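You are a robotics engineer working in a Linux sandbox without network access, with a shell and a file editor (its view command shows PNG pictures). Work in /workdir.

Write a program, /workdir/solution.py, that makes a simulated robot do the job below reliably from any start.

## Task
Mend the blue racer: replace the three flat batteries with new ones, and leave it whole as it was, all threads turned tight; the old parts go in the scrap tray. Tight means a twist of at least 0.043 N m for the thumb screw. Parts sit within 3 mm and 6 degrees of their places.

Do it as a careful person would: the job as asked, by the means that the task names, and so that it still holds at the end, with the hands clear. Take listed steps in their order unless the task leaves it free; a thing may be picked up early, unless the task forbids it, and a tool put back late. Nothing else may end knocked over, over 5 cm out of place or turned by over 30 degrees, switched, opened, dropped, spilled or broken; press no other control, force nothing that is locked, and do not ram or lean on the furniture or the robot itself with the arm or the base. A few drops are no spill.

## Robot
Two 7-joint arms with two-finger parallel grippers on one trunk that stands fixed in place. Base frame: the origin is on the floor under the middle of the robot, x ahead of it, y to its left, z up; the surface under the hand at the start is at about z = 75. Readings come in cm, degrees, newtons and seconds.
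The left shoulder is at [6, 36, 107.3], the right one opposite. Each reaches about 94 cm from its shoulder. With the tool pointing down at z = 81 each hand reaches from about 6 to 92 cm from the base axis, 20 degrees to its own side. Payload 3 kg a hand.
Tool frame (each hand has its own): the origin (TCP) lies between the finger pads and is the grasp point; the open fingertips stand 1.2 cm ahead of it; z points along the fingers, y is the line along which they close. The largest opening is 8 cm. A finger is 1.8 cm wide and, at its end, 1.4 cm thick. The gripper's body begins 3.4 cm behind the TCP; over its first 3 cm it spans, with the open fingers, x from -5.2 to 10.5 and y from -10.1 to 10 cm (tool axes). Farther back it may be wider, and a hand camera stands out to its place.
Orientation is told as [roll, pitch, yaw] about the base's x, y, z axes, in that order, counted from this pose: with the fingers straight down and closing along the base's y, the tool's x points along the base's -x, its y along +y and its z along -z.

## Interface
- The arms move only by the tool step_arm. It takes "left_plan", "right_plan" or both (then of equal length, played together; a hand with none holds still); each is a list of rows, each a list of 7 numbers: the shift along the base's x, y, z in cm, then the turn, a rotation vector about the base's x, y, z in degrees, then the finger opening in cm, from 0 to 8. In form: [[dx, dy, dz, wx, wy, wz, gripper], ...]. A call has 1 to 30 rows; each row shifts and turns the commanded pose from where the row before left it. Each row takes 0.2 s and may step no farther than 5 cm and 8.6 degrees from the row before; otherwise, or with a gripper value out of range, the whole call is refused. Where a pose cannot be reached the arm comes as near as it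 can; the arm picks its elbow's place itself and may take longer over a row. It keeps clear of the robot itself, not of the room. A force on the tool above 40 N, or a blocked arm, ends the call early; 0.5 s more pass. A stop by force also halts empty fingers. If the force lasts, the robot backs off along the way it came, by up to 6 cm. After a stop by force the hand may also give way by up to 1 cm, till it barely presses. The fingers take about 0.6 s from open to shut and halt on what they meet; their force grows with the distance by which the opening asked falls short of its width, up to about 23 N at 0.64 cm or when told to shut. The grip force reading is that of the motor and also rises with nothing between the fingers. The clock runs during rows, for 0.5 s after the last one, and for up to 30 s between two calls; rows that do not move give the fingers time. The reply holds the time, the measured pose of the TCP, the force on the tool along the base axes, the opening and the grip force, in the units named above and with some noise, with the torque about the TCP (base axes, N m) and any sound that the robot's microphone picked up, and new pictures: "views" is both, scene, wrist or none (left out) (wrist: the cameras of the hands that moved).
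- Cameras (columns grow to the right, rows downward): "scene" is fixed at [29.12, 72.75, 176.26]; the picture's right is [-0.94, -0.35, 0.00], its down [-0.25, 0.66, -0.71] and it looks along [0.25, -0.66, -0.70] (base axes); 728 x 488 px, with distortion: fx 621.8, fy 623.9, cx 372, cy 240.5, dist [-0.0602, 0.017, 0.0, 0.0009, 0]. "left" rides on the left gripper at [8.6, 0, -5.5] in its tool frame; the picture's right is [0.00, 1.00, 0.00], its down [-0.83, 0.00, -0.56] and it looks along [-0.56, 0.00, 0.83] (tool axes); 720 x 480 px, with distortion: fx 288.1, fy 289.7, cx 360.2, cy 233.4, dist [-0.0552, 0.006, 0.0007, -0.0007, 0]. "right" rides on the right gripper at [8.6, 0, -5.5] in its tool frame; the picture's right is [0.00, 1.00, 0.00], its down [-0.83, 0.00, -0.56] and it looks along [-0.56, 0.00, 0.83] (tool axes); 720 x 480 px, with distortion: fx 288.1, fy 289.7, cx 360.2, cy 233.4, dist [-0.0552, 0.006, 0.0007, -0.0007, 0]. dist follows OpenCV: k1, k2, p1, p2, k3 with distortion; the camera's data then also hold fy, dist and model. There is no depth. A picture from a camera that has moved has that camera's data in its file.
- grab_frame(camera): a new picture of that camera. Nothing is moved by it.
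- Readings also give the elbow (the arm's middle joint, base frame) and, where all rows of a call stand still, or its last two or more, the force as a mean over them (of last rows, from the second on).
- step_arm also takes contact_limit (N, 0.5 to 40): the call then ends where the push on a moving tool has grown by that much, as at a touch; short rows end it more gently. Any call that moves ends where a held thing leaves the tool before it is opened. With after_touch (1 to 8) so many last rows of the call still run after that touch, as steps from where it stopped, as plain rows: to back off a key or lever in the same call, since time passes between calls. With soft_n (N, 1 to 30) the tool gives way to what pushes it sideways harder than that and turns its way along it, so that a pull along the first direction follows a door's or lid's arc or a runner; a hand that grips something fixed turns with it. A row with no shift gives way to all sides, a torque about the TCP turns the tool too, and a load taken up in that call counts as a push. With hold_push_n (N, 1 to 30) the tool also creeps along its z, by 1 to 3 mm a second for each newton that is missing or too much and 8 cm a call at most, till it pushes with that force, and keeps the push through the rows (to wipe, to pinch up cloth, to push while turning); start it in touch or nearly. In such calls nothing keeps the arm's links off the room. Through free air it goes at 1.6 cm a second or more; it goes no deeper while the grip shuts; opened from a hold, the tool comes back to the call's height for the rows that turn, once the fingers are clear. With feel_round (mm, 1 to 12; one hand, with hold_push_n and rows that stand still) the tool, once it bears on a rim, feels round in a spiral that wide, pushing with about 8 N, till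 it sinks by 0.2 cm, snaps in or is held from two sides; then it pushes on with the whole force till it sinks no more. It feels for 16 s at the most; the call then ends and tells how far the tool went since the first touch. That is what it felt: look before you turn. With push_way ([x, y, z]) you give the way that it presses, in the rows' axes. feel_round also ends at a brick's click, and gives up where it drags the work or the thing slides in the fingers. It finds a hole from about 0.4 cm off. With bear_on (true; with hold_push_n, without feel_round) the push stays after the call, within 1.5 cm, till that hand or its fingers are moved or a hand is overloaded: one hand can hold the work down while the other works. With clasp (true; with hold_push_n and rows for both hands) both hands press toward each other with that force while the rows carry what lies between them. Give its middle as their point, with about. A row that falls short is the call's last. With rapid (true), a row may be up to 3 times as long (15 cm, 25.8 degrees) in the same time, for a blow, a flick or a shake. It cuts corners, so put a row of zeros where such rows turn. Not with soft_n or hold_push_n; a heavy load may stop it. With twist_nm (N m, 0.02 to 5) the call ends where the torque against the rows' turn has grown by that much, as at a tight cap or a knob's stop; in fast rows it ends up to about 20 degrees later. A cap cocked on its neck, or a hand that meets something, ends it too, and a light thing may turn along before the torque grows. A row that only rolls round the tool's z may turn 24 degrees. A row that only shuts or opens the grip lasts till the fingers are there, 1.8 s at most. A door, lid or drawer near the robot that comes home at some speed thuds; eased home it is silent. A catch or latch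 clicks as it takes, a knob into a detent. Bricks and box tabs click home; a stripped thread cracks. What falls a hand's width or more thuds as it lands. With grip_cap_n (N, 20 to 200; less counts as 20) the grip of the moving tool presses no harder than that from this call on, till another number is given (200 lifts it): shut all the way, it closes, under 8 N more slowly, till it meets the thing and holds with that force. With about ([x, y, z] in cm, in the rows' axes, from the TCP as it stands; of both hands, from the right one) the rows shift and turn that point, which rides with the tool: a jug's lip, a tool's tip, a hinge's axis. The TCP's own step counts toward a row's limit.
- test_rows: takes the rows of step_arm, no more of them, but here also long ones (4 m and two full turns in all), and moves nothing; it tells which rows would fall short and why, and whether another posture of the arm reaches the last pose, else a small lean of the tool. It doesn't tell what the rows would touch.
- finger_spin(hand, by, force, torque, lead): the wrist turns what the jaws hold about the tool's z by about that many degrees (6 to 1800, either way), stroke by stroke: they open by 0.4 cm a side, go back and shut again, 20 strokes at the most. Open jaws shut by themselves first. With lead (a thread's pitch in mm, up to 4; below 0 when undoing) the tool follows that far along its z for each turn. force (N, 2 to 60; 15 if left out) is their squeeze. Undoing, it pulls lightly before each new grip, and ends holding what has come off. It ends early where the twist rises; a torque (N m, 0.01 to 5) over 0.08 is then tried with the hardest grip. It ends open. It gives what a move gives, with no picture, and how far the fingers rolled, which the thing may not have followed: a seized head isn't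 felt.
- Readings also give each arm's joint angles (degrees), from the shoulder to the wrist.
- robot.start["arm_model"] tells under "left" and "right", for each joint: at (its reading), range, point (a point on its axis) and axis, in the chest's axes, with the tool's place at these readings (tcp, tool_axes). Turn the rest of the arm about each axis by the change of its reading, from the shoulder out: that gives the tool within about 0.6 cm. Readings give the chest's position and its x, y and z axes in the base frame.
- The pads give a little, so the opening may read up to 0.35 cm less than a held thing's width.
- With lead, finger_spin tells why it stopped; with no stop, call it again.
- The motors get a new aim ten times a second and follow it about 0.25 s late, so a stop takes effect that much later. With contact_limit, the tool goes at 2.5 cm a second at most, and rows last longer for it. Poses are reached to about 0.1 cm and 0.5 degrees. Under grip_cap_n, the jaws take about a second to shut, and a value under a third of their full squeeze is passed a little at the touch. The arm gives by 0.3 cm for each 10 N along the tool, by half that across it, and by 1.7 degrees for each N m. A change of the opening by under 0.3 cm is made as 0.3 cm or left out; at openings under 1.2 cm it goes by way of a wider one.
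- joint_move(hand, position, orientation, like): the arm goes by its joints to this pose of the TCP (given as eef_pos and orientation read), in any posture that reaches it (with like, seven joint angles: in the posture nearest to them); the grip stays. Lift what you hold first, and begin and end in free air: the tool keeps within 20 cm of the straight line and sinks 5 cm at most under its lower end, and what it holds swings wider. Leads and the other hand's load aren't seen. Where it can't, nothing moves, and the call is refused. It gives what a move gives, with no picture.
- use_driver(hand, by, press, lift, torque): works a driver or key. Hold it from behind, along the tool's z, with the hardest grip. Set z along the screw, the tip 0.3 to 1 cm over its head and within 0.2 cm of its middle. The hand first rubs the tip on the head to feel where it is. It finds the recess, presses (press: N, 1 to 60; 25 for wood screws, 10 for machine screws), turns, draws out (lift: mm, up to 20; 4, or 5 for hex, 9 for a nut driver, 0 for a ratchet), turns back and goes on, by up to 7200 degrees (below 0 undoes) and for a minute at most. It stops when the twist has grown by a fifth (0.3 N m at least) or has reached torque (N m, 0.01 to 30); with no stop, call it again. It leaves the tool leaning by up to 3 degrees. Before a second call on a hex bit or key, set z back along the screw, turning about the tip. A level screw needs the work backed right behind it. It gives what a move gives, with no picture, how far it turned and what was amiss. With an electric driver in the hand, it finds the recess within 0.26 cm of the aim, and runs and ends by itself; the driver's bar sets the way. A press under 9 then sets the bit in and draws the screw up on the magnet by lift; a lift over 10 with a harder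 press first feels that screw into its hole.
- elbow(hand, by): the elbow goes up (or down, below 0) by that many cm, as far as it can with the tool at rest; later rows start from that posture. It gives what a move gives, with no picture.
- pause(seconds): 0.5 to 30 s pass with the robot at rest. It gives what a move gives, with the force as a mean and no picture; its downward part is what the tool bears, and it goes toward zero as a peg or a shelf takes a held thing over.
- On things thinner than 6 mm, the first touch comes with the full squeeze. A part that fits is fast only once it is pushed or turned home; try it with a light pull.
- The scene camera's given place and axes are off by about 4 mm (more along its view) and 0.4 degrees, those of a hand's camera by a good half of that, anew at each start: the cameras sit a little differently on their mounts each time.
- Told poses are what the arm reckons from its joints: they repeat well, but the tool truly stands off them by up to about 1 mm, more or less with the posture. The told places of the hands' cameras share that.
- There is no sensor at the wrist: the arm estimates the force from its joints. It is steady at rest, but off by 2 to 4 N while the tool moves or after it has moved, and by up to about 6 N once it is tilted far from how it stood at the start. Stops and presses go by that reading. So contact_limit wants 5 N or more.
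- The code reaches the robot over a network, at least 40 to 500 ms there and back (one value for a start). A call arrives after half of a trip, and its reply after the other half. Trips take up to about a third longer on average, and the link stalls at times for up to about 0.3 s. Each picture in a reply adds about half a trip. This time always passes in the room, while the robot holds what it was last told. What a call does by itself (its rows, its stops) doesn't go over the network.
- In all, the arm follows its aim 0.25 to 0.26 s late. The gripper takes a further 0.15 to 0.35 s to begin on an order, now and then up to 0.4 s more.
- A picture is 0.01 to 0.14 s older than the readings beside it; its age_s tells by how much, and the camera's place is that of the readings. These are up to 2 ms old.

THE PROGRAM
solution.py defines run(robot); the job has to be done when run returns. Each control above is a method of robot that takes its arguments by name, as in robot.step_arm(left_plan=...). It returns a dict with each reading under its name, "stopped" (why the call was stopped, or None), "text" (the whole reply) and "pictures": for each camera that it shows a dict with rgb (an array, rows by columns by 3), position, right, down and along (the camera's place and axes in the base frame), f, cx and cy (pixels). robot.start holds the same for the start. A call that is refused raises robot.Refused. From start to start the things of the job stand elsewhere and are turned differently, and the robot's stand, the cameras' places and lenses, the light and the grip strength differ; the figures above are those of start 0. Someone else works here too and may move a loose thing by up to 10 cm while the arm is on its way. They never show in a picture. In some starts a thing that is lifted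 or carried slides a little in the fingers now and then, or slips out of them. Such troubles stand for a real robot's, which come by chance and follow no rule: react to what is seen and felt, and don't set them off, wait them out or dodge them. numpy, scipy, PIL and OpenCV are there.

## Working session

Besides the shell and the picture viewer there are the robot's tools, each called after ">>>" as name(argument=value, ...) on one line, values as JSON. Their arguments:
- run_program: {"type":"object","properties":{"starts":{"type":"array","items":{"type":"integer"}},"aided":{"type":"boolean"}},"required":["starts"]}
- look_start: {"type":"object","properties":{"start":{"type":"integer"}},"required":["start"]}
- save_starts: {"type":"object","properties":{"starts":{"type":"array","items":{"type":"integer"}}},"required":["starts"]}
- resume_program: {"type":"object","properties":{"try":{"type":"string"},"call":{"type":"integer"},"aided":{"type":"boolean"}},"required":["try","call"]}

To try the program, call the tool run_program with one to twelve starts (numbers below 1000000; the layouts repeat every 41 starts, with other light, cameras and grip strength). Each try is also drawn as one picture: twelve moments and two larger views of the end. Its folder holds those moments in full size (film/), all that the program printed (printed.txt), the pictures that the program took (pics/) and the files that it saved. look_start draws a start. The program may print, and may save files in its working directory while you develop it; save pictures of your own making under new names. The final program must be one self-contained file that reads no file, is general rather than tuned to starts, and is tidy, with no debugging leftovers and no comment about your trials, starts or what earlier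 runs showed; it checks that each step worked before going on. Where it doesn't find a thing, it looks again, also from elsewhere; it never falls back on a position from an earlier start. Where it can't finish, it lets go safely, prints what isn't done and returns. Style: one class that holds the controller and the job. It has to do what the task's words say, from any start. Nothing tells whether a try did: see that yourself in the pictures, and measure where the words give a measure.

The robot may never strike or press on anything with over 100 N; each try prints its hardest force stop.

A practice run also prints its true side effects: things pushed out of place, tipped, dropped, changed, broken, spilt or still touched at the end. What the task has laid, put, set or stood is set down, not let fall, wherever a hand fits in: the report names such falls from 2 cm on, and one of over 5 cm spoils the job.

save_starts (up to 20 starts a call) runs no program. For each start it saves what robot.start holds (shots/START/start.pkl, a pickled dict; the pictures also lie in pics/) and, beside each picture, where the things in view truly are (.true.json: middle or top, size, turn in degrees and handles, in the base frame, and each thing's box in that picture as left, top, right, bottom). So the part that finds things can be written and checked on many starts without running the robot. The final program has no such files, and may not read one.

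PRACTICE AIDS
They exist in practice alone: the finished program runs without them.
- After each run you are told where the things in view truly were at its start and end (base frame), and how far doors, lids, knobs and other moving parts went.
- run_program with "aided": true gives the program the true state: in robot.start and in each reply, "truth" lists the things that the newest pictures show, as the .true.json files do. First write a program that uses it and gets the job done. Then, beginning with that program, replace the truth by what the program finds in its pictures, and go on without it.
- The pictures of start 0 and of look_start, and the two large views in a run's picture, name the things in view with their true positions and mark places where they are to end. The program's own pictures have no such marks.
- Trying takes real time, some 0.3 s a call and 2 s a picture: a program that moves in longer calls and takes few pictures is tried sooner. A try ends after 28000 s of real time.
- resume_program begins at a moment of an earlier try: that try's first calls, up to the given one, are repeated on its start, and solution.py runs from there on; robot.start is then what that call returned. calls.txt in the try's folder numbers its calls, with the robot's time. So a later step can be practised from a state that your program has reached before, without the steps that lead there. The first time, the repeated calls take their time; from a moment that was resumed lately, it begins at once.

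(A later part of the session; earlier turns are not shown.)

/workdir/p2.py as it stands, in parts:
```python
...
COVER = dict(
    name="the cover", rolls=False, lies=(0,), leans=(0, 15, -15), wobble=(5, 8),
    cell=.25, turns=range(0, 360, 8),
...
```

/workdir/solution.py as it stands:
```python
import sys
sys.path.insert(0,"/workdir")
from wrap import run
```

```bash
cd /workdir && for d in runs/052*; do echo == $d; grep -E "PRINT|DRAG|RECOGNISE the cover|PLAN the cover" $d/log.txt | grep -vE "left the fingers|RECOVERED|cost [0-4]\.|RECOG.* (0\.[6-9]|1\.)" | sed 's/  */ /g; s/PRINT //; s/the cover//; s/, /,/g; s/\(\.[0-9]\)[0-9]\([],]\)/\1\2/g' | cut -c1-100 | awk '/LANDED/{l=$0;next} {if(l){print substr(l,1,60);l=""};print}' | head -16; done; grep -B12 -A3 "LANDED" runs/052_start1/log.txt | cut -c1-170
```

```text
== runs/052_start1
 PLAN  left [78.4,5.6,84.9,-89.9,0.0] cost 7.6 (0.3,0,-2,0)
== runs/052_start205
LANDED -7.5 False ([-10.4,-0.0,0.6],-91.0,3)
 RECOGNISE  19 0.39 [-10,0,1,0,-3] err [0.2,-0.1,-0.0]
 PLAN  right [73.3,-19.5,84.4,89.1,-2.0] cost 8.0 (0.3,0,-2,0)
LANDED -5.3 True ([-4.3,0.1,0.5],-90.0,0)
 RECOGNISE  19 0.34 [-3,0,0,0,0] err [0.0,0.5,0.0] TRUE [[-4,0,0]]
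LANDED -18.9 False ([-18.0,-0.0,-3.4],-90.0,29)
 RECOGNISE  19 0.37 [-17,0,-3,0,-35] err [0.0,-0.2,0.3]
== runs/052_start22
LANDED -11.4 True ([-11.4,0.0,0.5],-90.0,0)
 PLAN  right [78.2,-15.4,84.4,90.0,0.0] cost 6.7 (0.3,0,-2,0)
LANDED -5.8 False ([-7.5,0.1,0.7],-89.0,2)
 RECOGNISE  19 0.55 [-7,0,1,1,-1] err [-0.0,-0.0,0.0]
 PLAN  right [78.0,-6.1,84.6,-88.9,20.0] cost 31.1 (0.3,0,3.7,0)
LANDED -13.7 False ([-18.0,-0.1,-3.3],-88.0,29)
 RECOGNISE  19 0.41 [-17,0,-3,0,-35] err [0.1,-0.2,0.1]
== runs/052_start36
LANDED -18.3 True ([-18.0,-0.1,-3.4],-90.0,29)
c216  is not where it was
 PLAN  right [78.4,-20.6,80.8,-90.2,40.0] cost 8.0 (0.3,0,0,0)
c236 the hand does not get to its place
 PLAN  right [78.4,-22.2,79.9,89.9,-28.0] cost 10.1 (0.3,0,-2,0)
LANDED -9.1 False ([-11.4,-0.0,0.5],-90.0,0)
 RECOGNISE  19 0.34 [-10,0,1,1,-6] err [-0.0,0.0,0.3]
 PLAN  right [78.3,-15.3,84.4,90.1,0.0] cost 8.3 (0.3,0,-2,0)
LANDED -3.8 False ([-6.5,-0.0,0.5],-90.0,0)
 RECOGNISE  19 0.54 [-6,0,1,0,0] err [0.0,0.0,0.0]
 PLAN  right [78.3,-6.7,84.4,89.8,-16.0] cost 25.4 (0.3,0,2,0)
LANDED -10.7 True ([-10.0,-0.0,0.6],-90.0,3)
 PLAN  right [78.3,-14.0,84.4,90.2,-2.0] cost 7.3 (0.3,0,-2,0)
== runs/052_start43
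LANDED -5.2 True ([-6.6,0.0,0.5],-91.0,0)
 RECOGNISE  19 0.43 [-5,0,1,0,1] err [-0.0,0.4,0.0]
 PLAN  left [68.2,-11.5,84.5,-90.5,0.0] cost 8.2 (0.3,0,2,0)
c225  is not where it was
 RECOGNISE  19 0.52 [-6,0,1,-1,1] err [-0.0,0.0,0.0]
 RECOGNISE  7 0.53 [-6,0,1,-1,0] err [0.0,0.0,0.0]
 PLAN  left [68.2,-9.8,84.4,-90.5,0.0] cost 13.2 (0.3,0,3.7,0)
== runs/052_start6
LANDED -9.9 False ([-12.0,0.1,0.5],-90.0,0)
 RECOGNISE  19 0.45 [-11,0,1,1,-2] err [-0.0,-0.1,0.0]
LANDED -11.2 True ([-9.5,-0.0,0.5],-90.0,0)
 PLAN  right [63.3,-15.4,84.4,89.4,0.0] cost 11.6 (0.3,0,-3.7,0)
LANDED -19.4 False ([-17.9,0.1,-3.4],-90.0,29)
 RECOGNISE  19 0.35 [-17,0,-3,0,-35] err [0.0,-0.2,0.3]
LANDED -10.8 True ([-10.0,0.1,0.6],-90.0,3)
 PLAN  right [63.2,-14.2,84.5,89.9,0.0] cost 6.8 (0.3,0,-2,0)
LANDED -7.3 False ([-10.5,-0.0,0.5],-90.0,0)
 RECOGNISE  19 0.38 [-10,0,0,0,0] err [0.0,-0.1,0.0]
 PLAN  right [63.3,-14.7,84.4,89.5,0.0] cost 6.4 (0.3,0,-2,0)
c278 573.3 l settle<reach_for<take [81.88, 23.22, 77.63] [0.0, 0.3, -90.1] Fz 0.8 Mz -0.03 w 7.26 j [0, 14, -73]  
c279 574.4 l settle<reach_for<take [81.96, 23.24, 77.66] [0.0, 0.3, -90.1] Fz 0.4 Mz -0.15 w 7.26 j [0, 14, -73]  
c280 576.6 l close_on<pick<take [81.97, 23.24, 77.66] [0.0, 0.3, -90.1] Fz 0.4 Mz -0.15 w 5.85 j [0, 14, -73]  
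c281 PIC left
     fit see_grasp<look [56] m 0.75 d [-0.0, 0.0, 0.06, -0.03, -0.2]
   GRASP the cover [0.03, -0.0, -0.83, -0.03, -0.73] err ([-0.09, -0.08, -0.0], 90.0, 0)
c282 578.6 l pick<take [81.95, 23.21, 79.26] [0.0, 0.3, -90.1] Fz 0.3 Mz -0.29 w 5.85 j [0, 15, -73]  
c283 580.0 l carry<travel [81.94, 23.21, 84.25] [0.2, 0.3, -90.1] Fz 0.6 Mz -0.03 w 5.36 j [0, 15, -73] stopped in row 5 (left hand): the held thing left the tool;  
PRINT c283 the cover left the fingers
c284 581.5 l clear_hand [81.94, 23.22, 84.26] [0.1, 0.3, -90.1] Fz 0.2 Mz 0.03 w 6.16 j [0, 15, -73]  
c285 583.4 l clear_hand [81.93, 23.19, 89.12] [0.1, 0.3, -90.1] Fz -1.2 Mz -0.22 w 6.16 j [0, 16, -74]  
c286 PIC left
PRINT LANDED -13.8 False ([22.1, -3.1, -6.3], 90.0, 0)
STEP 8 recover
c287 585.1 l look_over<search [81.93, 23.18, 89.1] [0.1, 0.3, -90.1] Fz -1.1 Mz -0.22 w 7.94 j [0, 16, -74]  
c288 590.2 l travel<look_round<look_over [81.95, 23.2, 93.14] [0.0, 0.1, 59.9] Fz -0.4 Mz -0.01 w 7.94 j [14, -7, 66]  
```

```bash
cd /workdir && ls && cat cfg.json && cat build.sh && wc -l p1.py p2.py && awk 'length>100' p1.py p2.py | head
```

```text
__pycache__
aided.py
build.sh
cases.py
cfg.json
cfg_faults.json
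cfg_screw.json
chk.py
ctx.sh
data.py
dev.py
ed.py
faults.py
final.py
fitlib.py
fs.sh
head.py
j7.py
jig.py
mont.py
p1.py
p1_old.py
p1_v2.py
p1_v3.py
p2.py
p2_old.py
p2_v2.py
p2_v3.py
pics
runs
scen.py
shots
show.py
slide.py
sm.sh
sol_049.py
solution.py
start0
t1.py
t10.py
t11.py
t12.py
t13.py
t14.py
t15.py
t16.py
t17.py
t18.py
t19.py
t2.py
t3.py
t4.py
t5.py
t6.py
t7.py
t8.py
t9.py
tab.py
v
vis.py
wrap.py
{"scenario":"cover2","n":6,"seed":1,"short":1}
#!/bin/sh
cd /workdir; cat p1.py p2.py > final.py; python3 -c "import final" || exit 1
if [ "$1" = final ]; then cp final.py solution.py; else printf 'import sys\nsys.path.insert(0,"/workdir")\nfrom wrap import run\n' > solution.py; fi
  305 p1.py
 1330 p2.py
 1635 total
```

```bash
cd /workdir && cat p1.py
```

```text
"""Changes the three batteries of the blue racer.

Lengths are in cm, angles in degrees and forces in newtons. A frame is a 4 x 4 pose.
A stance of a hand is [x, y, z, yaw, tilt]. In the hand's frame z points away from the
fingertips, y is the line along which they close, and the camera sits on the -x side.
In the car's frame the origin is the middle of the battery bay, level with the upturned
chassis; x runs from the screw to the switch and y toward the screw's stand.
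"""
from collections import namedtuple
from functools import partial
from itertools import chain, product
from types import SimpleNamespace

import cv2
import numpy as np
from scipy.optimize import least_squares
from scipy.spatial.transform import Rotation

# ---------------------------------------------------------------------------- geometry

UP = np.array([0.0, 0.0, 1.0])


def pose(at=(0, 0, 0), yaw=0, tilt=0):
    """The frame at a point, tilted about its y axis and then turned about the vertical."""
    cy, ct = np.cos(np.radians([yaw, tilt]))
    sy, st = np.sin(np.radians([yaw, tilt]))
    return np.array([[cy * ct, -sy, cy * st, at[0]], [sy * ct, cy, sy * st, at[1]],
                     [-st, 0, ct, at[2]], [0, 0, 0, 1]])


def frame_of(stance):
    return pose(stance[:3], *stance[3:])


def stance_of(frame):
    angles = np.arctan2([-frame[0, 1], -frame[2, 0]], [frame[1, 1], frame[2, 2]])
    return np.r_[frame[:3, 3], np.degrees(angles)]


def place(frame, points):
    return np.asarray(points, float) @ frame[:3, :3].T + frame[:3, 3]


def within(frame, other):
    """The other frame as it is seen from the first."""
    return np.linalg.inv(frame) @ other


def nudge(frame, change, axes):
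    """Shifts a frame, and turns it about its own origin, along the given axes."""
    moved = frame.copy()
    moved[:3, 3] += axes @ change[:3]
    moved[:3, :3] = cv2.Rodrigues(axes @ np.radians(change[3:6]))[0] @ frame[:3, :3]
    return moved


def grid(xs, ys, zs):
    return np.array(list(product(xs, ys, zs)), float)


def slab(half_x, half_y, low, high, radius=0, at=(0, 0)):
    """The corners of an upright block with rounded edges."""
    arc = np.radians(np.arange(0, 91, 15))
    corner = np.c_[half_x - radius * (1 - np.cos(arc)), half_y - radius * (1 - np.sin(arc))]
    points = [[*(p * [sx, sy] + at), z] for p in corner
              for sx, sy, z in product((1, -1), (1, -1), (low, high))]
    return np.unique(np.round(points, 4), axis=0)


def disc(radius, low, high, at=(0, 0)):
    return slab(radius, radius, low, high, radius, at)


def rod(radius, start, end):
    """A cylinder along x."""
    return disc(radius, start, end)[:, ::-1]


def ring(*radii):
    """Level shifts in eight directions, for each of the radii."""
    return [radius * np.array([np.cos(way), np.sin(way), 0]) for radius in radii
            for way in np.radians([0, 180, 90, 270, 45, 225, 135, 315])]


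def distance(frame, other):
    return np.linalg.norm(frame[:3, 3] - other[:3, 3])


def intrusion(obstacles, points, margin):
    """How deep the deepest of the points is in one of the blocks."""
    frames, halves = obstacles
    local = frames[..., :3] @ points.T + frames[..., 3:]
    inside = (halves + margin - abs(local[:, :2])).min(1)
    return max(np.minimum(inside, -local[:, 2]).max(), 0)


def headroom(obstacles, points, margin):
    """How far the points have to rise to be above all of the blocks."""
    frames, halves = obstacles
    local = frames[..., :3] @ points.T + frames[..., 3:]
    return -local[:, 2][(abs(local[:, :2]) < halves + margin).all(1)].min()


# ------------------------------------------------------------------------------ vision

# Colours, as weights on the logarithms of red, green and blue, and the step of an edge.
WARM, ORANGE, RED, PINK, LIGHT = np.float32(
    [[.5, .5, -1], [1, 0, -1], [1, -1, 0], [1, -2, 1], [.33, .34, .33]])
CONTRAST = 0.2
RIM_POINTS = 72


def mounted(view, mount):
    """Corrects the told place of a view's camera by a shift and a turn in its own axes."""
    view.at = view.told_at + mount[:3] @ view.told_axes
    view.axes = cv2.Rodrigues(np.radians(mount[3:6]))[0] @ view.told_axes
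    return view


def project(view, points):
    ray = (np.asarray(points, float) - view.at) @ view.axes.T
    depth = np.maximum(ray[..., 2], 1e-3)
    x, y = np.clip(ray[..., 0] / depth, -2, 2), np.clip(ray[..., 1] / depth, -2, 2)
    k1, k2, p1, p2, k3 = view.distortion
    r = x * x + y * y
    gain = 1 + r * (k1 + r * (k2 + r * k3))
    return view.centre + view.focal * np.stack(
        [x * gain + 2 * p1 * x * y + p2 * (r + 2 * x * x),
         y * gain + 2 * p2 * x * y + p1 * (r + 2 * y * y)], -1)


def hide(view, points):
    """Marks the part of a view that a convex shape covers."""
    hull = cv2.convexHull(project(view, points).round().astype(np.int32))
    cv2.fillConvexPoly(view.clear, hull, 0)
    cv2.polylines(view.clear, [hull], True, 0, 6)


def without(view, points):
    """A copy of a view in which a convex shape hides what lies behind it."""
    masked = SimpleNamespace(**{**vars(view), "clear": view.clear.copy()})
    hide(masked, points)
    return masked


def sample(image, pixels):
    table = pixels.astype(np.float32).reshape(-1, pixels.shape[-2], 2)
    return cv2.remap(image, table, None, cv2.INTER_LINEAR).reshape(pixels.shape[:-1])


def tones(view, colours, pixels):
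    """How much of each of the colours a view shows at the pixels."""
    for colour in np.atleast_2d(colours):
        if tuple(colour) not in view.shades:
            view.shades[tuple(colour)] = view.log @ colour
    return np.array([sample(view.shades[tuple(colour)], pixels)
                     for colour in np.atleast_2d(colours)])


def rim(flat, count):
    """Evenly spread points round the convex hull of flat points, as weights on those
    points, with the outward normal at each."""
    order = cv2.convexHull(flat.astype(np.float32), returnPoints=False)[:, 0]
    sides = flat[np.roll(order, -1)] - flat[order]
    lengths = np.linalg.norm(sides, axis=1)
    ends = np.cumsum(lengths)
    run = (np.arange(count) + .5) / count * ends[-1]
    side = np.searchsorted(ends, run)
    back = (ends[side] - run) / lengths[side]
    weights = np.zeros((count, len(flat)))
    weights[np.arange(count), order[side]] = back
    weights[np.arange(count), np.roll(order, -1)[side]] = 1 - back
    return weights, sides[side, ::-1] * [1, -1] / lengths[side, None]


def outline(view, frame, shape, axes):
    """The pixels in clear sight on a convex shape's outline, their outward normals, and
    how they move with the shape."""
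    points = place(frame, shape)
    ray = (points - view.at) @ view.axes.T
    if ray[:, 2].min() < 1:
        return None
    weights, normals = rim(ray[:, :2] / ray[:, 2:], RIM_POINTS)
    points = weights @ points
    pixels = project(view, points)
    seen = sample(view.clear, pixels) > 0
    if seen.sum() < 12:
        return None
    ways = [*axes.T, *(np.cross(np.radians(axis), points - frame[:3, 3]) for axis in axes.T)]
    motion = np.stack([project(view, points + .01 * way) - pixels for way in ways], -1) * 100
    return pixels[seen], normals[seen], motion[seen]


def fit(views, parts, frame, slack, span=0, axes=None):
    """Moves a model until its outlines lie on the edges in the views.

    Each part is a convex shape with the colour, or the choice of colours, in which it stands
    out. The slack is the doubt in each shift and turn; the span is how far to try level
    shifts first. Returns the frame, the share of the outlines in sight that was found (its
    match), and how many whole outlines that is worth (its support).
    """
    if axes is None:
        axes = pose(yaw=stance_of(frame)[3])[:3, :3]

    def outlines(at):
        traced = [(outline(view, at, shape, axes), partial(tones, view, colours))
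                  for view in views for shape, colours in parts]
        return [(*line, tone) for line, tone in traced if line]

    if span:
        steps = np.linspace(-span, span, 2 * int(min(span / .07, 15)) + 1)
        shifts = grid(steps, steps if slack[1] > .05 else [0], [0])
        score = -1e-3 * np.linalg.norm(shifts, axis=1)
        for pixels, normals, motion, tone in outlines(frame):
            moved = pixels + np.einsum("nij,sj->sni", motion[..., :3], shifts)
            rise = (tone(moved - 2.5 * normals) - tone(moved + 2.5 * normals)).max(0)
            score += np.tanh(rise / (2 * CONTRAST)).sum(1)
        frame = nudge(frame, np.r_[shifts[score.argmax()], 0, 0, 0], axes)
    # The seventh unknown is by how many pixels the outlines look swollen.
    change, stiffness = np.zeros(7), np.r_[np.maximum(slack, 1e-4), .7] ** -2
    for reach in (7, 5, 4, 3, 3, 3):
        lines = outlines(nudge(frame, change, axes))
        if not lines:
            return SimpleNamespace(frame=frame, match=0.0, support=0.0)
        across = np.arange(-reach - 1.5, reach + 1.6, .25)
        offsets, slopes, gaps, weights = across[6:-6], [], [], []
        for pixels, normals, motion, tone in lines:
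            cut = tone(pixels[:, None] + normals[:, None] * (across + change[6])[:, None])
            rise = (cut[..., :-12] - cut[..., 12:]).max(0)
            best = (rise * np.exp(-.5 * (offsets / reach) ** 2)).argmax(1)
            top = rise[np.arange(len(best)), best]
            peak = (rise - .6 * top[:, None]).clip(0) * (abs(offsets - offsets[best, None]) < 2.1)
            gaps.append(peak @ offsets / (peak.sum(1) + 1e-9))
            weights.append((top / CONTRAST - .3).clip(0, 1))
            slopes.append(np.c_[np.einsum("ni,nij->nj", normals, motion), np.ones(len(best))])
        slopes, gaps, weights = map(np.concatenate, (slopes, gaps, weights))
        step = np.zeros(7)
        for _ in range(4):
            trust = slopes.T * weights / (1 + ((gaps - slopes @ step) * 4 / reach) ** 2) ** 2 / 4
            step = np.linalg.solve(trust @ slopes + np.diag(stiffness),
                                   trust @ gaps - stiffness * change)
        change += step
    hits = (weights > .3) & (abs(gaps - slopes @ step) < 1.3)
    return SimpleNamespace(frame=nudge(frame, change, axes), match=hits.mean(),
                           support=(hits - .35).sum() / RIM_POINTS / .65)


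def band(views, frame, colour):
    """How much more of a colour a battery shows at its plus end than along its barrel."""
    points, steps = place(frame, grid(np.linspace(-2, 2, 13), (-.3, 0, .3), [.2])), []
    for view in views:
        pixels = project(view, points)
        if sample(view.clear, pixels)[15:].all():
            values = tones(view, colour, pixels)[0]
            steps.append(np.median(values[-6:]) - np.median(values[15:27]))
    return np.median(steps) if steps else 0


def sweep(views, parts, tilt, middle, half, heights, yaws, cell, count):
    """The likeliest frames of a model that lies at one of the heights, anywhere within
    half of the middle, judged on the views as laid flat on a map of square cells."""
    shapes = [place(pose(tilt=tilt), shape) for shape, _ in parts]
    size, pad = int(half / cell), int(np.abs(np.concatenate(shapes)).max() * 1.5 / cell) + 1
    steps = np.arange(-size, size + 1) * cell
    ground = np.stack(np.meshgrid(middle[0] + steps, middle[1] + steps, 0, indexing="ij"), -1)
    ways = np.radians(np.arange(8) * 22.5)
    ways = np.round(2.5 * np.c_[np.cos(ways), np.sin(ways)]).astype(int)
    width, found = len(steps), []
    for height in heights:
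        fields = []
        for shape, (_, colours) in zip(shapes, parts):
            field, seen = np.zeros((16, width, width), np.float32), 0
            for view in views:
                pixels = project(view, ground[:, :, 0] + UP * (height + shape[:, 2].mean()))
                flat = np.array([cv2.blur(tone, (2, 2)) for tone in tones(view, colours, pixels)])
                clear = cv2.erode(sample(view.clear, pixels), np.ones((7, 7)), borderValue=0)
                for layer, way in enumerate(ways):
                    rise = np.roll(flat, way, (1, 2)) - np.roll(flat, -way, (1, 2))
                    rise = clear * np.tanh(rise / (2 * CONTRAST))
                    field[layer] += rise.max(0)
                    field[layer + 8] -= rise.min(0)
                seen = seen + clear
            field /= np.maximum(seen, min(2, len(views)))
            fields.append(np.pad(field, [(0,), (pad,), (pad,)]))
        scores = np.zeros((len(yaws), width, width), np.float32)
        for score, yaw in zip(scores, yaws):
            for shape, field in zip(shapes, fields):
                flat = place(pose(yaw=yaw), shape)[:, :2]
                weights, normals = rim(flat, 32)
                layers = np.round(np.arctan2(normals[:, 1], normals[:, 0]) * 8 / np.pi)
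                for (i, j), layer in zip((weights @ flat / cell).round().astype(int) + pad, layers):
                    score += field[int(layer)][i:i + width, j:j + width]
        best = scores.max(0)
        peaks = np.argwhere(best == cv2.dilate(best, np.ones((9, 9))))
        for i, j in peaks[np.argsort(-best[tuple(peaks.T)])[:count]]:
            at = ground[i, j, 0] + UP * height
            found.append((best[i, j], pose(at, yaws[scores[:, i, j].argmax()], tilt)))
    frames = []
    for _, frame in sorted(found, key=lambda entry: -entry[0]):
        if all(distance(frame, other) > 9 * cell for other in frames):
            frames.append(frame)
    return frames[:count]
```

```bash
cd /workdir && sed -n 1,470p p2.py
```

```text
# ----------------------------------------------------------------- the jig and the parts

TABLE_HEIGHT = 75.0

# Heights and places in the car's frame.
TABLE, BOARD, WHEEL_TOP = -8.1, -6.7, 1.2
LOW_SUPPORTS, HIGH_SUPPORTS = (TABLE, -7.4, BOARD, -6.1, -5.4), (-.8, 0, .6, 1.2)
THREAD, STAND = (-5.9, 0), (-10.5, 11.25)
STAND_TOP = -5.5
SLOTS, CONTACT_TOP = (0, -2.5, 2.5), .26
LEDGE, LANE = 4.1, 10.5
CLIPS = [pose((x, 8.92, -5.4), -90) for x in (-16.7, -20.5, -24.3)]
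COVER_SEAT = pose((0, 0, .5))
SCREW_TIGHT, SCREW_LOOSE, SCREW_STOOD = .965, 1.385, -4.825
HALF_HEAD = .425

# The marks by which the car and its board are known.
BODY = (slab(12.5, 5.6, -3, 0, 2.5), -ORANGE)
MAT = (slab(5.85, 3.6, -6.55, -6.55, 0, (-20.75, 8.9)), -ORANGE)
SWITCH = (slab(.22, .3, 0, .33, 0, (9.92, 0)), RED)
SEATED_HEAD = (disc(.77, SCREW_TIGHT - HALF_HEAD, SCREW_TIGHT + HALF_HEAD, THREAD), WARM)
STAND_HOLE = (disc(.25, STAND_TOP, STAND_TOP, STAND), -LIGHT)
TAB_HOLE = (disc(.25, .3, .3, THREAD), -LIGHT)
THREAD_HOLE = (disc(.21, 0, 0, THREAD), -LIGHT)

# Blocks that a hand has to stay above: x, y, half sizes, top.
LEAFLET = [(-22, -25, 22, 12.5 - 1.5 * k, top) for k, top in enumerate((-4, 0, 4, 20))]
JIG = [(0, 0, 99, 99, TABLE), (0, 2.8, 26.9, 12.4, BOARD), *LEAFLET,
       (0, 0, 12.5, 4, 0), (0, 0, 12, 4.9, 0), (0, 0, 11.2, 5.6, 0),
       (*STAND, 1.5, 1.5, STAND_TOP), (-20.5, 8.9, 5.3, 2.2, -5.4),
       (-6.8, 0, .9, 6.9, -3.8), (11.15, 0, .9, 6.9, -3.8),
       (-13.8, 0, 1.2, 2, -.9), (13.8, 0, 1.2, 2, -.9),
       *[(7.3 * i, 4.8 * j, 2.5, .95, WHEEL_TOP) for i in (1, -1) for j in (1, -1)],
       *[(2.9 * i, 6.2 * j, 1, .75, -1.3) for i in (1, -1) for j in (1, -1)]]

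# A grip holds a width, with the thing's middle so far up the pads (the bite) and aside on
# them, under a tilt of the hand up to a limit. The hand may be turned on the thing, set off
# along it, and skew to it, which the pads put right as they shut.
Grip = namedtuple("Grip", "width bite tilt cost turn along skew aside", defaults=(0, 0, 0, 0, 0))
FULL_GRIP, RIM_GRIP = Grip(4.95, .4, 40, 0, 90, .08), Grip(4.8, -.37, 8, 12, 90)
END_GRIPS = [FULL_GRIP, Grip(4.95, .05, 40, 6, 90, .08), RIM_GRIP]
BARREL_GRIPS = [
    Grip(1.4, bite, 44, 14 - 20 * bite + 2 * abs(along) + .3 * abs(skew), along=along, skew=skew)
    for bite, along, skew in product((.5, .2), (0, 1.6, -1.6), (0, 25, -25))]

# A loose thing has its origin in its middle. Its looks are the models under which it may
# show, its lies the tilts at which it may come to rest, and its rests (x, y, yaw, tilt)
# free places on the board.
HEAD, SHANK = disc(.77, -HALF_HEAD, HALF_HEAD), disc(.17, -1.54, -.8)
SCREW = dict(
    name="the thumb screw", rolls=False, lies=(58, 90, 180), leans=(0,), wobble=(5, 8),
    cell=.13, turns=range(0, 360, 20),
    looks=[[(HEAD, WARM), (SHANK, -WARM)]],
    grips=[Grip(1.47, .5, 0, aside=.35), Grip(1.47, .15, 56, 8),
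           *[Grip(1.47, bite, tilt, 20 - 20 * bite + .3 * abs(skew), skew=skew)
             for bite, tilt in ((.5, 0), (.15, 40)) for skew in range(-80, 91, 10) if skew]],
    rests=[(x, y, yaw, tilt) for x, y in ((1.5, 12.2), (7.5, 12.2), (-21.5, -3), (21.5, -3))
           for yaw, tilt in product(range(0, 360, 90), (58, 90, 112))])
LID, TAB = slab(4.95, 2.95, -.5, .58, .4), slab(.95, .8, -.5, -.2, .2, THREAD)
COVER = dict(
    name="the cover", rolls=False, lies=(0,), leans=(0, 15, -15), wobble=(5, 8),
    cell=.25, turns=range(0, 360, 8),
    looks=[[(LID, colours), (TAB, colours)] for colours in (-ORANGE, [-ORANGE, LIGHT])],
    grips=[Grip(5.85, .33, 40, 3 * abs(along), along=along) for along in (0, 2, -2, 3.7, -3.7)],
    rests=[(-20.7, -3, 0, 0), (21.2, -3.4, 0, 0), (21.2, -3.4, 180, 0)])
# The ways in which the cover may lie on the car, or lean on either end of it.
PROPPED = [pose((x, y, z), yaw, tilt) @ pose(yaw=90, tilt=roll) @ pose(yaw=-90)
           for yaw in (0, 16, -16) for x, y, z, tilt, roll in chain(
               product(range(-9, 10, 3), [0], [.7], [0], [0]),
               [(16 * end, y, -2.8, 36 * end, 9 * y) for end in (1, -1) for y in (0, 3, -3)])]
BARREL, PLUS_END = rod(.7, -2.38, 2.38), rod(.7, 1.18, 2.38)
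CELL = dict(
    rolls=True, lies=(0,), leans=(0, 20, -20, 42, -42), wobble=(0, 8),
    cell=.15, turns=range(0, 180, 10), grips=END_GRIPS + BARREL_GRIPS,
    rests=[(x, y, yaw, 0) for x, y in ((-21.5, -3), (21.5, -3), (5, 11.5))
           for yaw in range(0, 360, 45)])
FLAT_CELL = dict(CELL, name="a flat battery", band=LIGHT,
                 looks=[[(BARREL, colour)] for colour in (LIGHT, -ORANGE, -PINK)])
NEW_CELL = dict(CELL, name="a new battery", band=RED,
                looks=[[(BARREL, ORANGE), (PLUS_END, RED)]])
TRAY = dict(
    name="the scrap tray", rolls=False, lies=(0,), leans=(0,), wobble=(0, 0),
    cell=.3, turns=range(0, 180, 8),
    looks=[[(np.r_[slab(5.25, 4.25, 1.5, 1.5, .8), slab(5.1, 4.1, -1.5, -1.5, .8)], PINK)]])
TRAY_WALLS = [(0, 4.1, 5.1, .3, 1.5), (0, -4.1, 5.1, .3, 1.5),
              (5.1, 0, .3, 4.1, 1.5), (-5.1, 0, .3, 4.1, 1.5)]
TRAY_LANES = [pose((0, y, z), yaw) for y, z, yaw in chain(
    product((-2.6, -.87, .87, 2.6), (-.4, .2, .8), (0, 180)),
    product([0], (0, .6, 1.2), range(45, 360, 90)))]


def block_round(points):
    low, high = points.min(0), points.max(0)
    return *(low + high)[:2] / 2, *(high - low)[:2] / 2, high[2]


def plus_mark(slot, side):
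    return slab(.56, .56, -.8, -.8, 0, (slot, 1.04 * side)), RED


def upright(hole, height):
    return [pose((*hole, height), yaw) for yaw in range(0, 360, 15)]


def hull_of(thing):
    return np.concatenate([shape for shape, _ in thing.looks[0]])


def bulk_of(thing):
    """Points all over a thing."""
    return np.concatenate([hull_of(thing) * [scale, scale, 1] for scale in np.linspace(0, 1, 4)])


def screw_lie(views, point):
    """The frame of the screw whose head shows at a point. Upright, it hides its shank."""
    def likeness(head):
        shank = max(fit(views, [(SHANK, colour)], head.frame, [.08] * 3 + [0] * 3).match
                    for colour in (-WARM, LIGHT))
        return head.match + (.2 if head.frame[2, 2] > .9 else shank / 2)

    return max((fit(views, [(HEAD, WARM)], pose(point, yaw, tilt), [.3, .3, .3, 1, 2, 6])
                for yaw, tilt in [(0, 0), (0, 180), *product(range(0, 360, 15), (58, 90))]),
               key=likeness).frame


def height_at_rest(thing, tilt):
    return -place(pose(tilt=tilt), thing.looks[0][0][0])[:, 2].min()


# --------------------------------------------------------------------------- the robot

SIDE = {"left": 1, "right": -1}
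OTHER = {"left": "right", "right": "left"}
FINGERTIP = 1.2
SQUEEZE = 22
PALM = np.r_[grid((-1.7, 1.7), np.linspace(-10, 10, 15), [3.4]),
             grid((-3.2, 3.2), np.linspace(-10, 10, 15), [6]),
             grid((2.8, 4), (-1.6, 0, 1.6), [3.4]),
             grid([5.25], (-1.6, 0, 1.6), np.linspace(3.4, 16, 12)),
             grid([3.5], (-9, -6.5, -4, 4, 6.5, 9), (7.5, 9)),
             grid((-10.7, -8.8, -7), (-1.9, 0, 1.9), [4.4])]
FINGER = np.r_[grid((-.9, -.3, .3, .9), np.linspace(0, 1.45, 4), [-FINGERTIP]),
               grid((-.9, .9), (0, 1.5), (-.2, .8)), grid((-1, 1), (.5, 2.4), [2.1]),
               grid((-1.1, 1.1), (.9, 2.3, 3.3), [3.5])]
# Costs of a grip, and scores of a sighting.
EASY, AWKWARD, HOPELESS = 25, 40, 110
DOUBTFUL, SURE = .15, .55


def fingers(opening):
    finger = FINGER + [0, opening / 2, 0]
    return [finger, finger * [1, -1, 1]]


def wrist_roll(hand, stance):
    """About how far the last joint stands from the middle of its range."""
    bearing = np.degrees(np.arctan2(36 - SIDE[hand] * stance[1], stance[0] - 6))
    return bearing + SIDE[hand] * stance[3] + 45


def wound(hand, stance, roll=0):
    """The same stance, with the yaw that brings the last joint nearest to the roll."""
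    turns = np.round((roll - wrist_roll(hand, stance)) / 360)
    return stance + np.array([0, 0, 0, 360 * turns * SIDE[hand], 0])


def reach_left(hand, frame):
    """How much farther the arm could stretch at this frame of its hand."""
    wrist = frame[:3, 3] + 20.7 * frame[:3, 2] - [6, 36 * SIDE[hand], 107.3]
    along = wrist @ frame[:3, 2]
    return 71.9 - np.hypot(np.linalg.norm(wrist - along * frame[:3, 2]) - 8.8, along)


def in_reach(hand, stance):
    """The stance, drawn toward the shoulder as far as it is beyond the arm's reach."""
    inward = np.array([6, 36 * SIDE[hand], stance[2]]) - stance[:3]
    short = max(1 - reach_left(hand, frame_of(stance)), 0)
    return shifted(stance, 1.1 * short * inward / np.linalg.norm(inward))


def shifted(stance, shift):
    return stance + np.r_[shift, 0, 0]


def raised(stance, height):
    return shifted(stance, height * UP)


def ranked(thing, goals, obstacles):
    """The goals with their costs for crowding and for height, the best first."""
    shape = bulk_of(thing)
    costs = np.array([60 * intrusion(obstacles, place(goal, shape), .2) + 8 * goal[2, 3]
                      for goal in goals])
    return [(costs[k] - costs.min(), goals[k]) for k in costs.argsort()]


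def tilts(most):
    steps = (0, 2, -2, *range(4, 60, 4), *range(-4, -60, -4))
    return [tilt for tilt in steps if abs(tilt) <= most]


class BatteryChange:
    """The controller and the job. A step that goes wrong raises RuntimeError and is begun
    anew; what cannot be found or done at all raises LookupError."""

    def __init__(self, robot):
        self.robot = robot
        self.reading = robot.start
        self.hand = None
        self.opening = {hand: 8.0 for hand in SIDE}
        self.mount = {hand: np.zeros(6) for hand in SIDE}
        self.offset = {hand: np.zeros(3) for hand in SIDE}
        self.first_views = []
        self.car = self.screw = self.cover = self.tray = self.held = None
        self.things, self.flat, self.new = [], [], []
        self.head_height, self.tight_height = SCREW_TIGHT + HALF_HEAD, None
        self.plus = {}
        self.misses = []

    # ------------------------------------------------------------------------- moving

    def tool(self, hand=None):
        hand = hand or self.hand
        frame = pose(self.reading[hand + "_eef_pos"] + self.offset[hand])
        turn = Rotation.from_euler("xyz", self.reading[hand + "_orientation"], degrees=True)
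        frame[:3, :3] = turn.as_matrix()
        return frame

    def stance(self, hand=None):
        hand = hand or self.hand
        return wound(hand, stance_of(self.tool(hand)), self.reading[hand + "_joint angles"][6] + 45)

    def width(self):
        return self.reading[self.hand + "_width"]

    def move(self, change=(0, 0, 0, 0, 0), opening=None, step=3.0, hand=None, wait=1, **options):
        """Sets the fingers, then changes the stance. Tells whether the move was stopped."""
        hand, change = hand or self.hand, np.array(change, float)
        change[3:] *= abs(change[3:]) > .45
        start, spin = self.stance(hand), not change[[0, 1, 2, 4]].any()
        count = int(np.ceil(max(np.linalg.norm(change[:3]) / step,
                                np.hypot(*change[3:]) / (24 if spin else 7.5)) - 1e-9))
        frames = [frame_of(start + change * (k + 1) / count) for k in range(count)]
        askew = abs(self.tool(hand)[2, 1]) > np.radians(.45) and not spin
        frames.insert(0, self.tool(hand) if askew else frame_of(start))
        rows = [[*(after[:3, 3].round(2) - before[:3, 3].round(2)),
                 *Rotation.from_matrix(after[:3, :3] @ before[:3, :3].T).as_rotvec(degrees=True)]
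                for before, after in zip(frames, frames[1:])] + [[0] * 6] * wait
        if opening not in (None, self.opening[hand]):
            self.opening[hand] = opening
            rows.insert(0, [0] * 6)
        if self.opening[hand] == 0:
            options["grip_cap_n"] = SQUEEZE
        for batch in np.array_split(np.c_[rows, [self.opening[hand]] * len(rows)],
                                    (len(rows) + 29) // 30):
            self.reading = self.robot.step_arm(**{hand + "_plan": batch.tolist()}, **options)
            if self.reading["stopped"]:
                break
        if self.held and (self.width() < self.held.width - .5
                          or "left the tool" in (self.reading["stopped"] or "")):
            lost, self.held = self.held, None
            lost.frame, lost.seen = self.tool() @ lost.grasp, False
            raise RuntimeError(f"{lost.name} left the fingers")
        return bool(self.reading["stopped"])

    def lift(self, height, step=2.0, **options):
        return self.move([0, 0, height, 0, 0], step=step, **options)

    def go(self, aim, hand=None, **options):
        """Goes straight to a stance, where nothing should be in the way."""
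        if self.move(aim - self.stance(hand), hand=hand, **options):
            raise RuntimeError("the hand met something on its way")

    def settle(self, aim, aside=.035, tries=4):
        for _ in range(tries):
            error = aim - self.stance()
            if (abs(error) < [aside, aside, .035, .6, .6]).all():
                return
            self.move(error * (1 if abs(error[:3]).max() > .15 else .75), contact_limit=8)
        if (abs(aim - self.stance()) > [.3, .3, .3, 3, 3]).any():
            raise RuntimeError("the hand does not get to its place")

    def touch(self, depth, force=5, hand=None):
        """Goes down until the hand or what it holds bears on something."""
        return self.lift(-depth, step=.1, hand=hand, contact_limit=force)

    def route(self, start, aim):
        """The stops on the way to a stance. A tilted hand draws back for a wide turn."""
        middle = (start + aim) / 2
        if abs(aim[3] - start[3]) > 45 and reach_left(self.hand, frame_of(middle)) < 0:
            return [in_reach(self.hand, middle), aim]
        return [aim]

    def travel(self, aim, opening=None):
        """Goes to above a stance, on a level that clears the car."""
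        if self.held:
            return self.carry(aim)
        here, points = self.stance(), np.concatenate([PALM, *fingers(0)])
        level = self.car[2, 3] + 4.3 - min(place(pose(tilt=tilt), points)[:, 2].min()
                                           for tilt in np.linspace(here[4], aim[4], 5))
        if here[2] < level - .2:
            self.lift(level - here[2], 3)
        for stop in self.route(self.stance(), raised(aim, max(level - aim[2], 0))):
            self.go(stop, opening=opening)

    def crossing(self, start, aim):
        """The bend in a load's way to or from the bay, if it needs one. A battery crosses
        the car's side in the middle and the cover its end, away from the nooks of the jig."""
        inner, outer = sorted((start, aim), key=lambda end: distance(frame_of(end), self.car))
        near, far = (within(self.car, frame_of(end))[:2, 3] for end in (inner, outer))
        if (abs(near) > [5, 5.6]).any():
            return None
        if self.held.rolls and far[1] > 5.6:
            return np.r_[place(self.car, (near[0], LANE, TABLE)), inner[3:]]
        if self.held is self.cover and abs(far[0]) > 15:
            return np.r_[place(self.car, (far[0], 0, TABLE)), inner[3:]]
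        return None

    def carry(self, aim):
        """Takes a load to above a stance, slowly and no higher than it has to."""
        thing, here, obstacles = self.held, self.stance(), self.obstacles(self.held)
        points = np.concatenate([PALM, *fingers(thing.width), place(thing.grasp, bulk_of(thing))])
        bend = self.crossing(here, aim)
        legs = [(here, aim)] if bend is None else [(here, bend), (bend, aim)]
        for stop in chain(*(self.route(*leg) for leg in legs)):
            path = np.linspace(self.stance(), stop, 40) * [1, 1, 0, 1, 1]
            level = max(stop[2], *(headroom(obstacles, place(frame_of(stance), points), .8) + .7
                                   for stance in path))
            if abs(level - self.stance()[2]) > .2:
                self.lift(level - self.stance()[2], 1.5)
            self.go(raised(stop, level - stop[2]), step=2.5)

    def descend(self, aim):
        self.go(aim, step=.5, contact_limit=9)

    def is_twisted(self, hand, limit):
        return abs(self.reading[hand + "_joint angles"][2]) > limit

    def park(self, hand):
        """Takes a hand up and aside, where its arm can return to a plain posture."""
        here = self.stance(hand)
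        self.lift(max(TABLE_HEIGHT + 22 - here[2], 0), hand=hand)
        self.move(np.array([48, 47 * SIDE[hand], TABLE_HEIGHT + 33, 0, 0]) - self.stance(hand),
                  step=4, hand=hand)
        if self.is_twisted(hand, 20):
            try:
                self.reading = self.robot.joint_move(
                    hand=hand, position=list(self.reading[hand + "_eef_pos"]),
                    orientation=[0, 0, 0], like=[-15, -20, 0, 130, 0, 70, -15])
            except self.robot.Refused as refusal:
                print(refusal)

    def use(self, hand):
        """Makes this the hand at work, with the other one out of its way."""
        if hand != self.hand:
            self.park(OTHER[hand])
            self.hand = hand
        if self.is_twisted(hand, 60):
            self.park(hand)

    # ------------------------------------------------------------------------- seeing

    def look(self, hand=None, picture=None):
        """A view from a hand's camera, without the parts that the hand itself covers."""
        hand = hand or self.hand
        picture = picture or self.robot.grab_frame(camera=hand)["pictures"][hand]
        log = cv2.GaussianBlur(np.log(picture["rgb"].astype(np.float32) + 8), (0, 0), .7)
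        view = mounted(SimpleNamespace(
            log=log, shades={}, clear=np.zeros(log.shape[:2], np.uint8),
            distortion=picture["dist"], told_at=picture["position"] + self.offset[hand],
            told_axes=np.array([picture["right"], picture["down"], picture["along"]]),
            focal=np.array([picture["f"], picture["fy"]]),
            centre=np.array([picture["cx"], picture["cy"]])), self.mount[hand])
        view.clear[6:-38, 6:-6] = 1
        for finger in fingers(self.reading[hand + "_width"]):
            pad = finger[finger[:, 2] < 1]
            hide(view, place(self.tool(hand), np.r_[pad, pad * [1, 1, 0] + .8 * UP]))
            hide(view, place(self.tool(hand), finger[finger[:, 2] > 0]))
        if self.held:
            self.see_grasp(view)
            hide(view, place(self.tool() @ self.held.grasp, hull_of(self.held)))
        return view

    def look_round(self, point, height, yaws, back=0):
        """Views from above a point, with the hand turned to each yaw toward its inside."""
        views = []
        for yaw in yaws:
            turned = pose(point, yaw * SIDE[self.hand])
            aim = wound(self.hand, stance_of(turned @ pose((-back, 0, height))))
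            self.travel(in_reach(self.hand, aim))
            views.append(self.look())
        return views

    def see_grasp(self, view):
        """Follows how the held thing lies between the fingers: as they have shut on it,
        and then as it sinks under its weight."""
        thing, tool = self.held, self.tool()
        looks = thing.looks if thing.rolls else [thing.looks[0][:1]]
        slack = [.03, .02, .3, .3, 1, .3] if thing.lifted else [.15, .02, .07, .3, 1, .3]
        found = max((fit([view], parts, pose(-sunk * UP) @ tool @ thing.grasp, slack, 0,
                         pose(yaw=self.stance()[3])[:3, :3])
                     for parts, sunk in product(looks, (0, .2, .4) if thing.lifted else [0])),
                    key=lambda each: each.match)
        if found.match > .55:
            thing.grasp = within(tool, found.frame)
        thing.lifted = True

    def see_car(self, views, marks):
        """Brings the car's frame up to date from marks near the work."""
        found = fit(views, marks, self.car, [.3, .3, 0, 0, 0, 0], .4)
        if found.match < .45:
            return False
        self.car = found.frame
        return True

    def beside_car(self, views, height):
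        """The views, less what the car hides of things at a height."""
        if height > self.car[2, 3] - 3:
            return views
        return [without(view, place(self.car, BODY[0])) for view in views]

    def see(self, thing, views, span):
        """Looks for a thing near where it is thought to be."""
        turn = 0 if thing is self.screw else 4 * span
        rise = .3 if thing is self.tray else .03
        views = self.beside_car(views, thing.frame[2, 3])
        found = max((fit(views, parts if thing.rolls else parts[:1], thing.frame,
                         [.6, .6, rise, 0, 0, turn], span) for parts in thing.looks),
                    key=lambda each: each.match)
        if found.match < .5 or not self.has_room(thing, found.frame):
            return False
        thing.frame = found.frame
        return True

    def has_room(self, thing, frame):
        """Tells whether a thing could lie there, beside the others and on the jig."""
        x, y, z = within(self.car, frame)[:3, 3]
        floor = -1 if abs(x) < 11.5 and abs(y) < 5 and z > -4 else TABLE
        if abs(x) < 26.9 and abs(y - 2.8) < 12.4:
            floor = max(floor, BOARD)
        cells = [cell for cell in self.flat + self.new if cell.seen and cell is not thing]
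        return z > floor + .2 and (thing in (self.cover, self.tray) or not any(
            (abs(within(cell.frame, frame)[:3, 3]) < [2.7, 1, 1]).all() for cell in cells))

    def sightings(self, thing, views, middle, half):
        """The frames at which the outline of a thing shows about the middle."""
        areas = [(middle, half, LOW_SUPPORTS)]
        if thing is self.tray:
            areas = [(middle, half, [TABLE]), (middle, half, [BOARD])]
        elif abs(middle - self.car[:3, 3])[:2].max() < half + 8:
            areas.append((self.car[:3, 3], 13, HIGH_SUPPORTS))
        for (centre, size, supports), parts, tilt in product(areas, thing.looks, thing.lies):
            heights = self.car[2, 3] + height_at_rest(thing, tilt) + np.array(supports)
            masked = self.beside_car(views, heights[0])
            frames = sweep(masked, parts[:1], tilt, centre, size, heights, thing.turns,
                           thing.cell, 30)
            for frame in [frame for frame in frames if self.has_room(thing, frame)][:10]:
                found = max((fit(masked, parts[:1], frame @ pose(tilt=lean),
                                 [.5, .5, .5, *thing.wobble, 8], 3 * thing.cell)
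                             for lean in thing.leans), key=lambda each: each.support)
                if found.support > .3 and self.has_room(thing, found.frame):
                    yield masked, parts, found.frame
        propped = [frame for frame in self.on_car(PROPPED)
                   if abs(frame[:2, 3] - middle[:2]).max() < half]
        if thing is self.cover and propped:
            parts, slack = thing.looks[-1], [1, 1, .6, 10, 6, 8]
            frames = [fit(views, parts[:1], frame, slack, 2.5).frame for frame in propped]
            yield views, parts, max((fit(views, parts[:1], frame, slack, .5) for frame in frames),
                                    key=lambda each: each.support).frame
```

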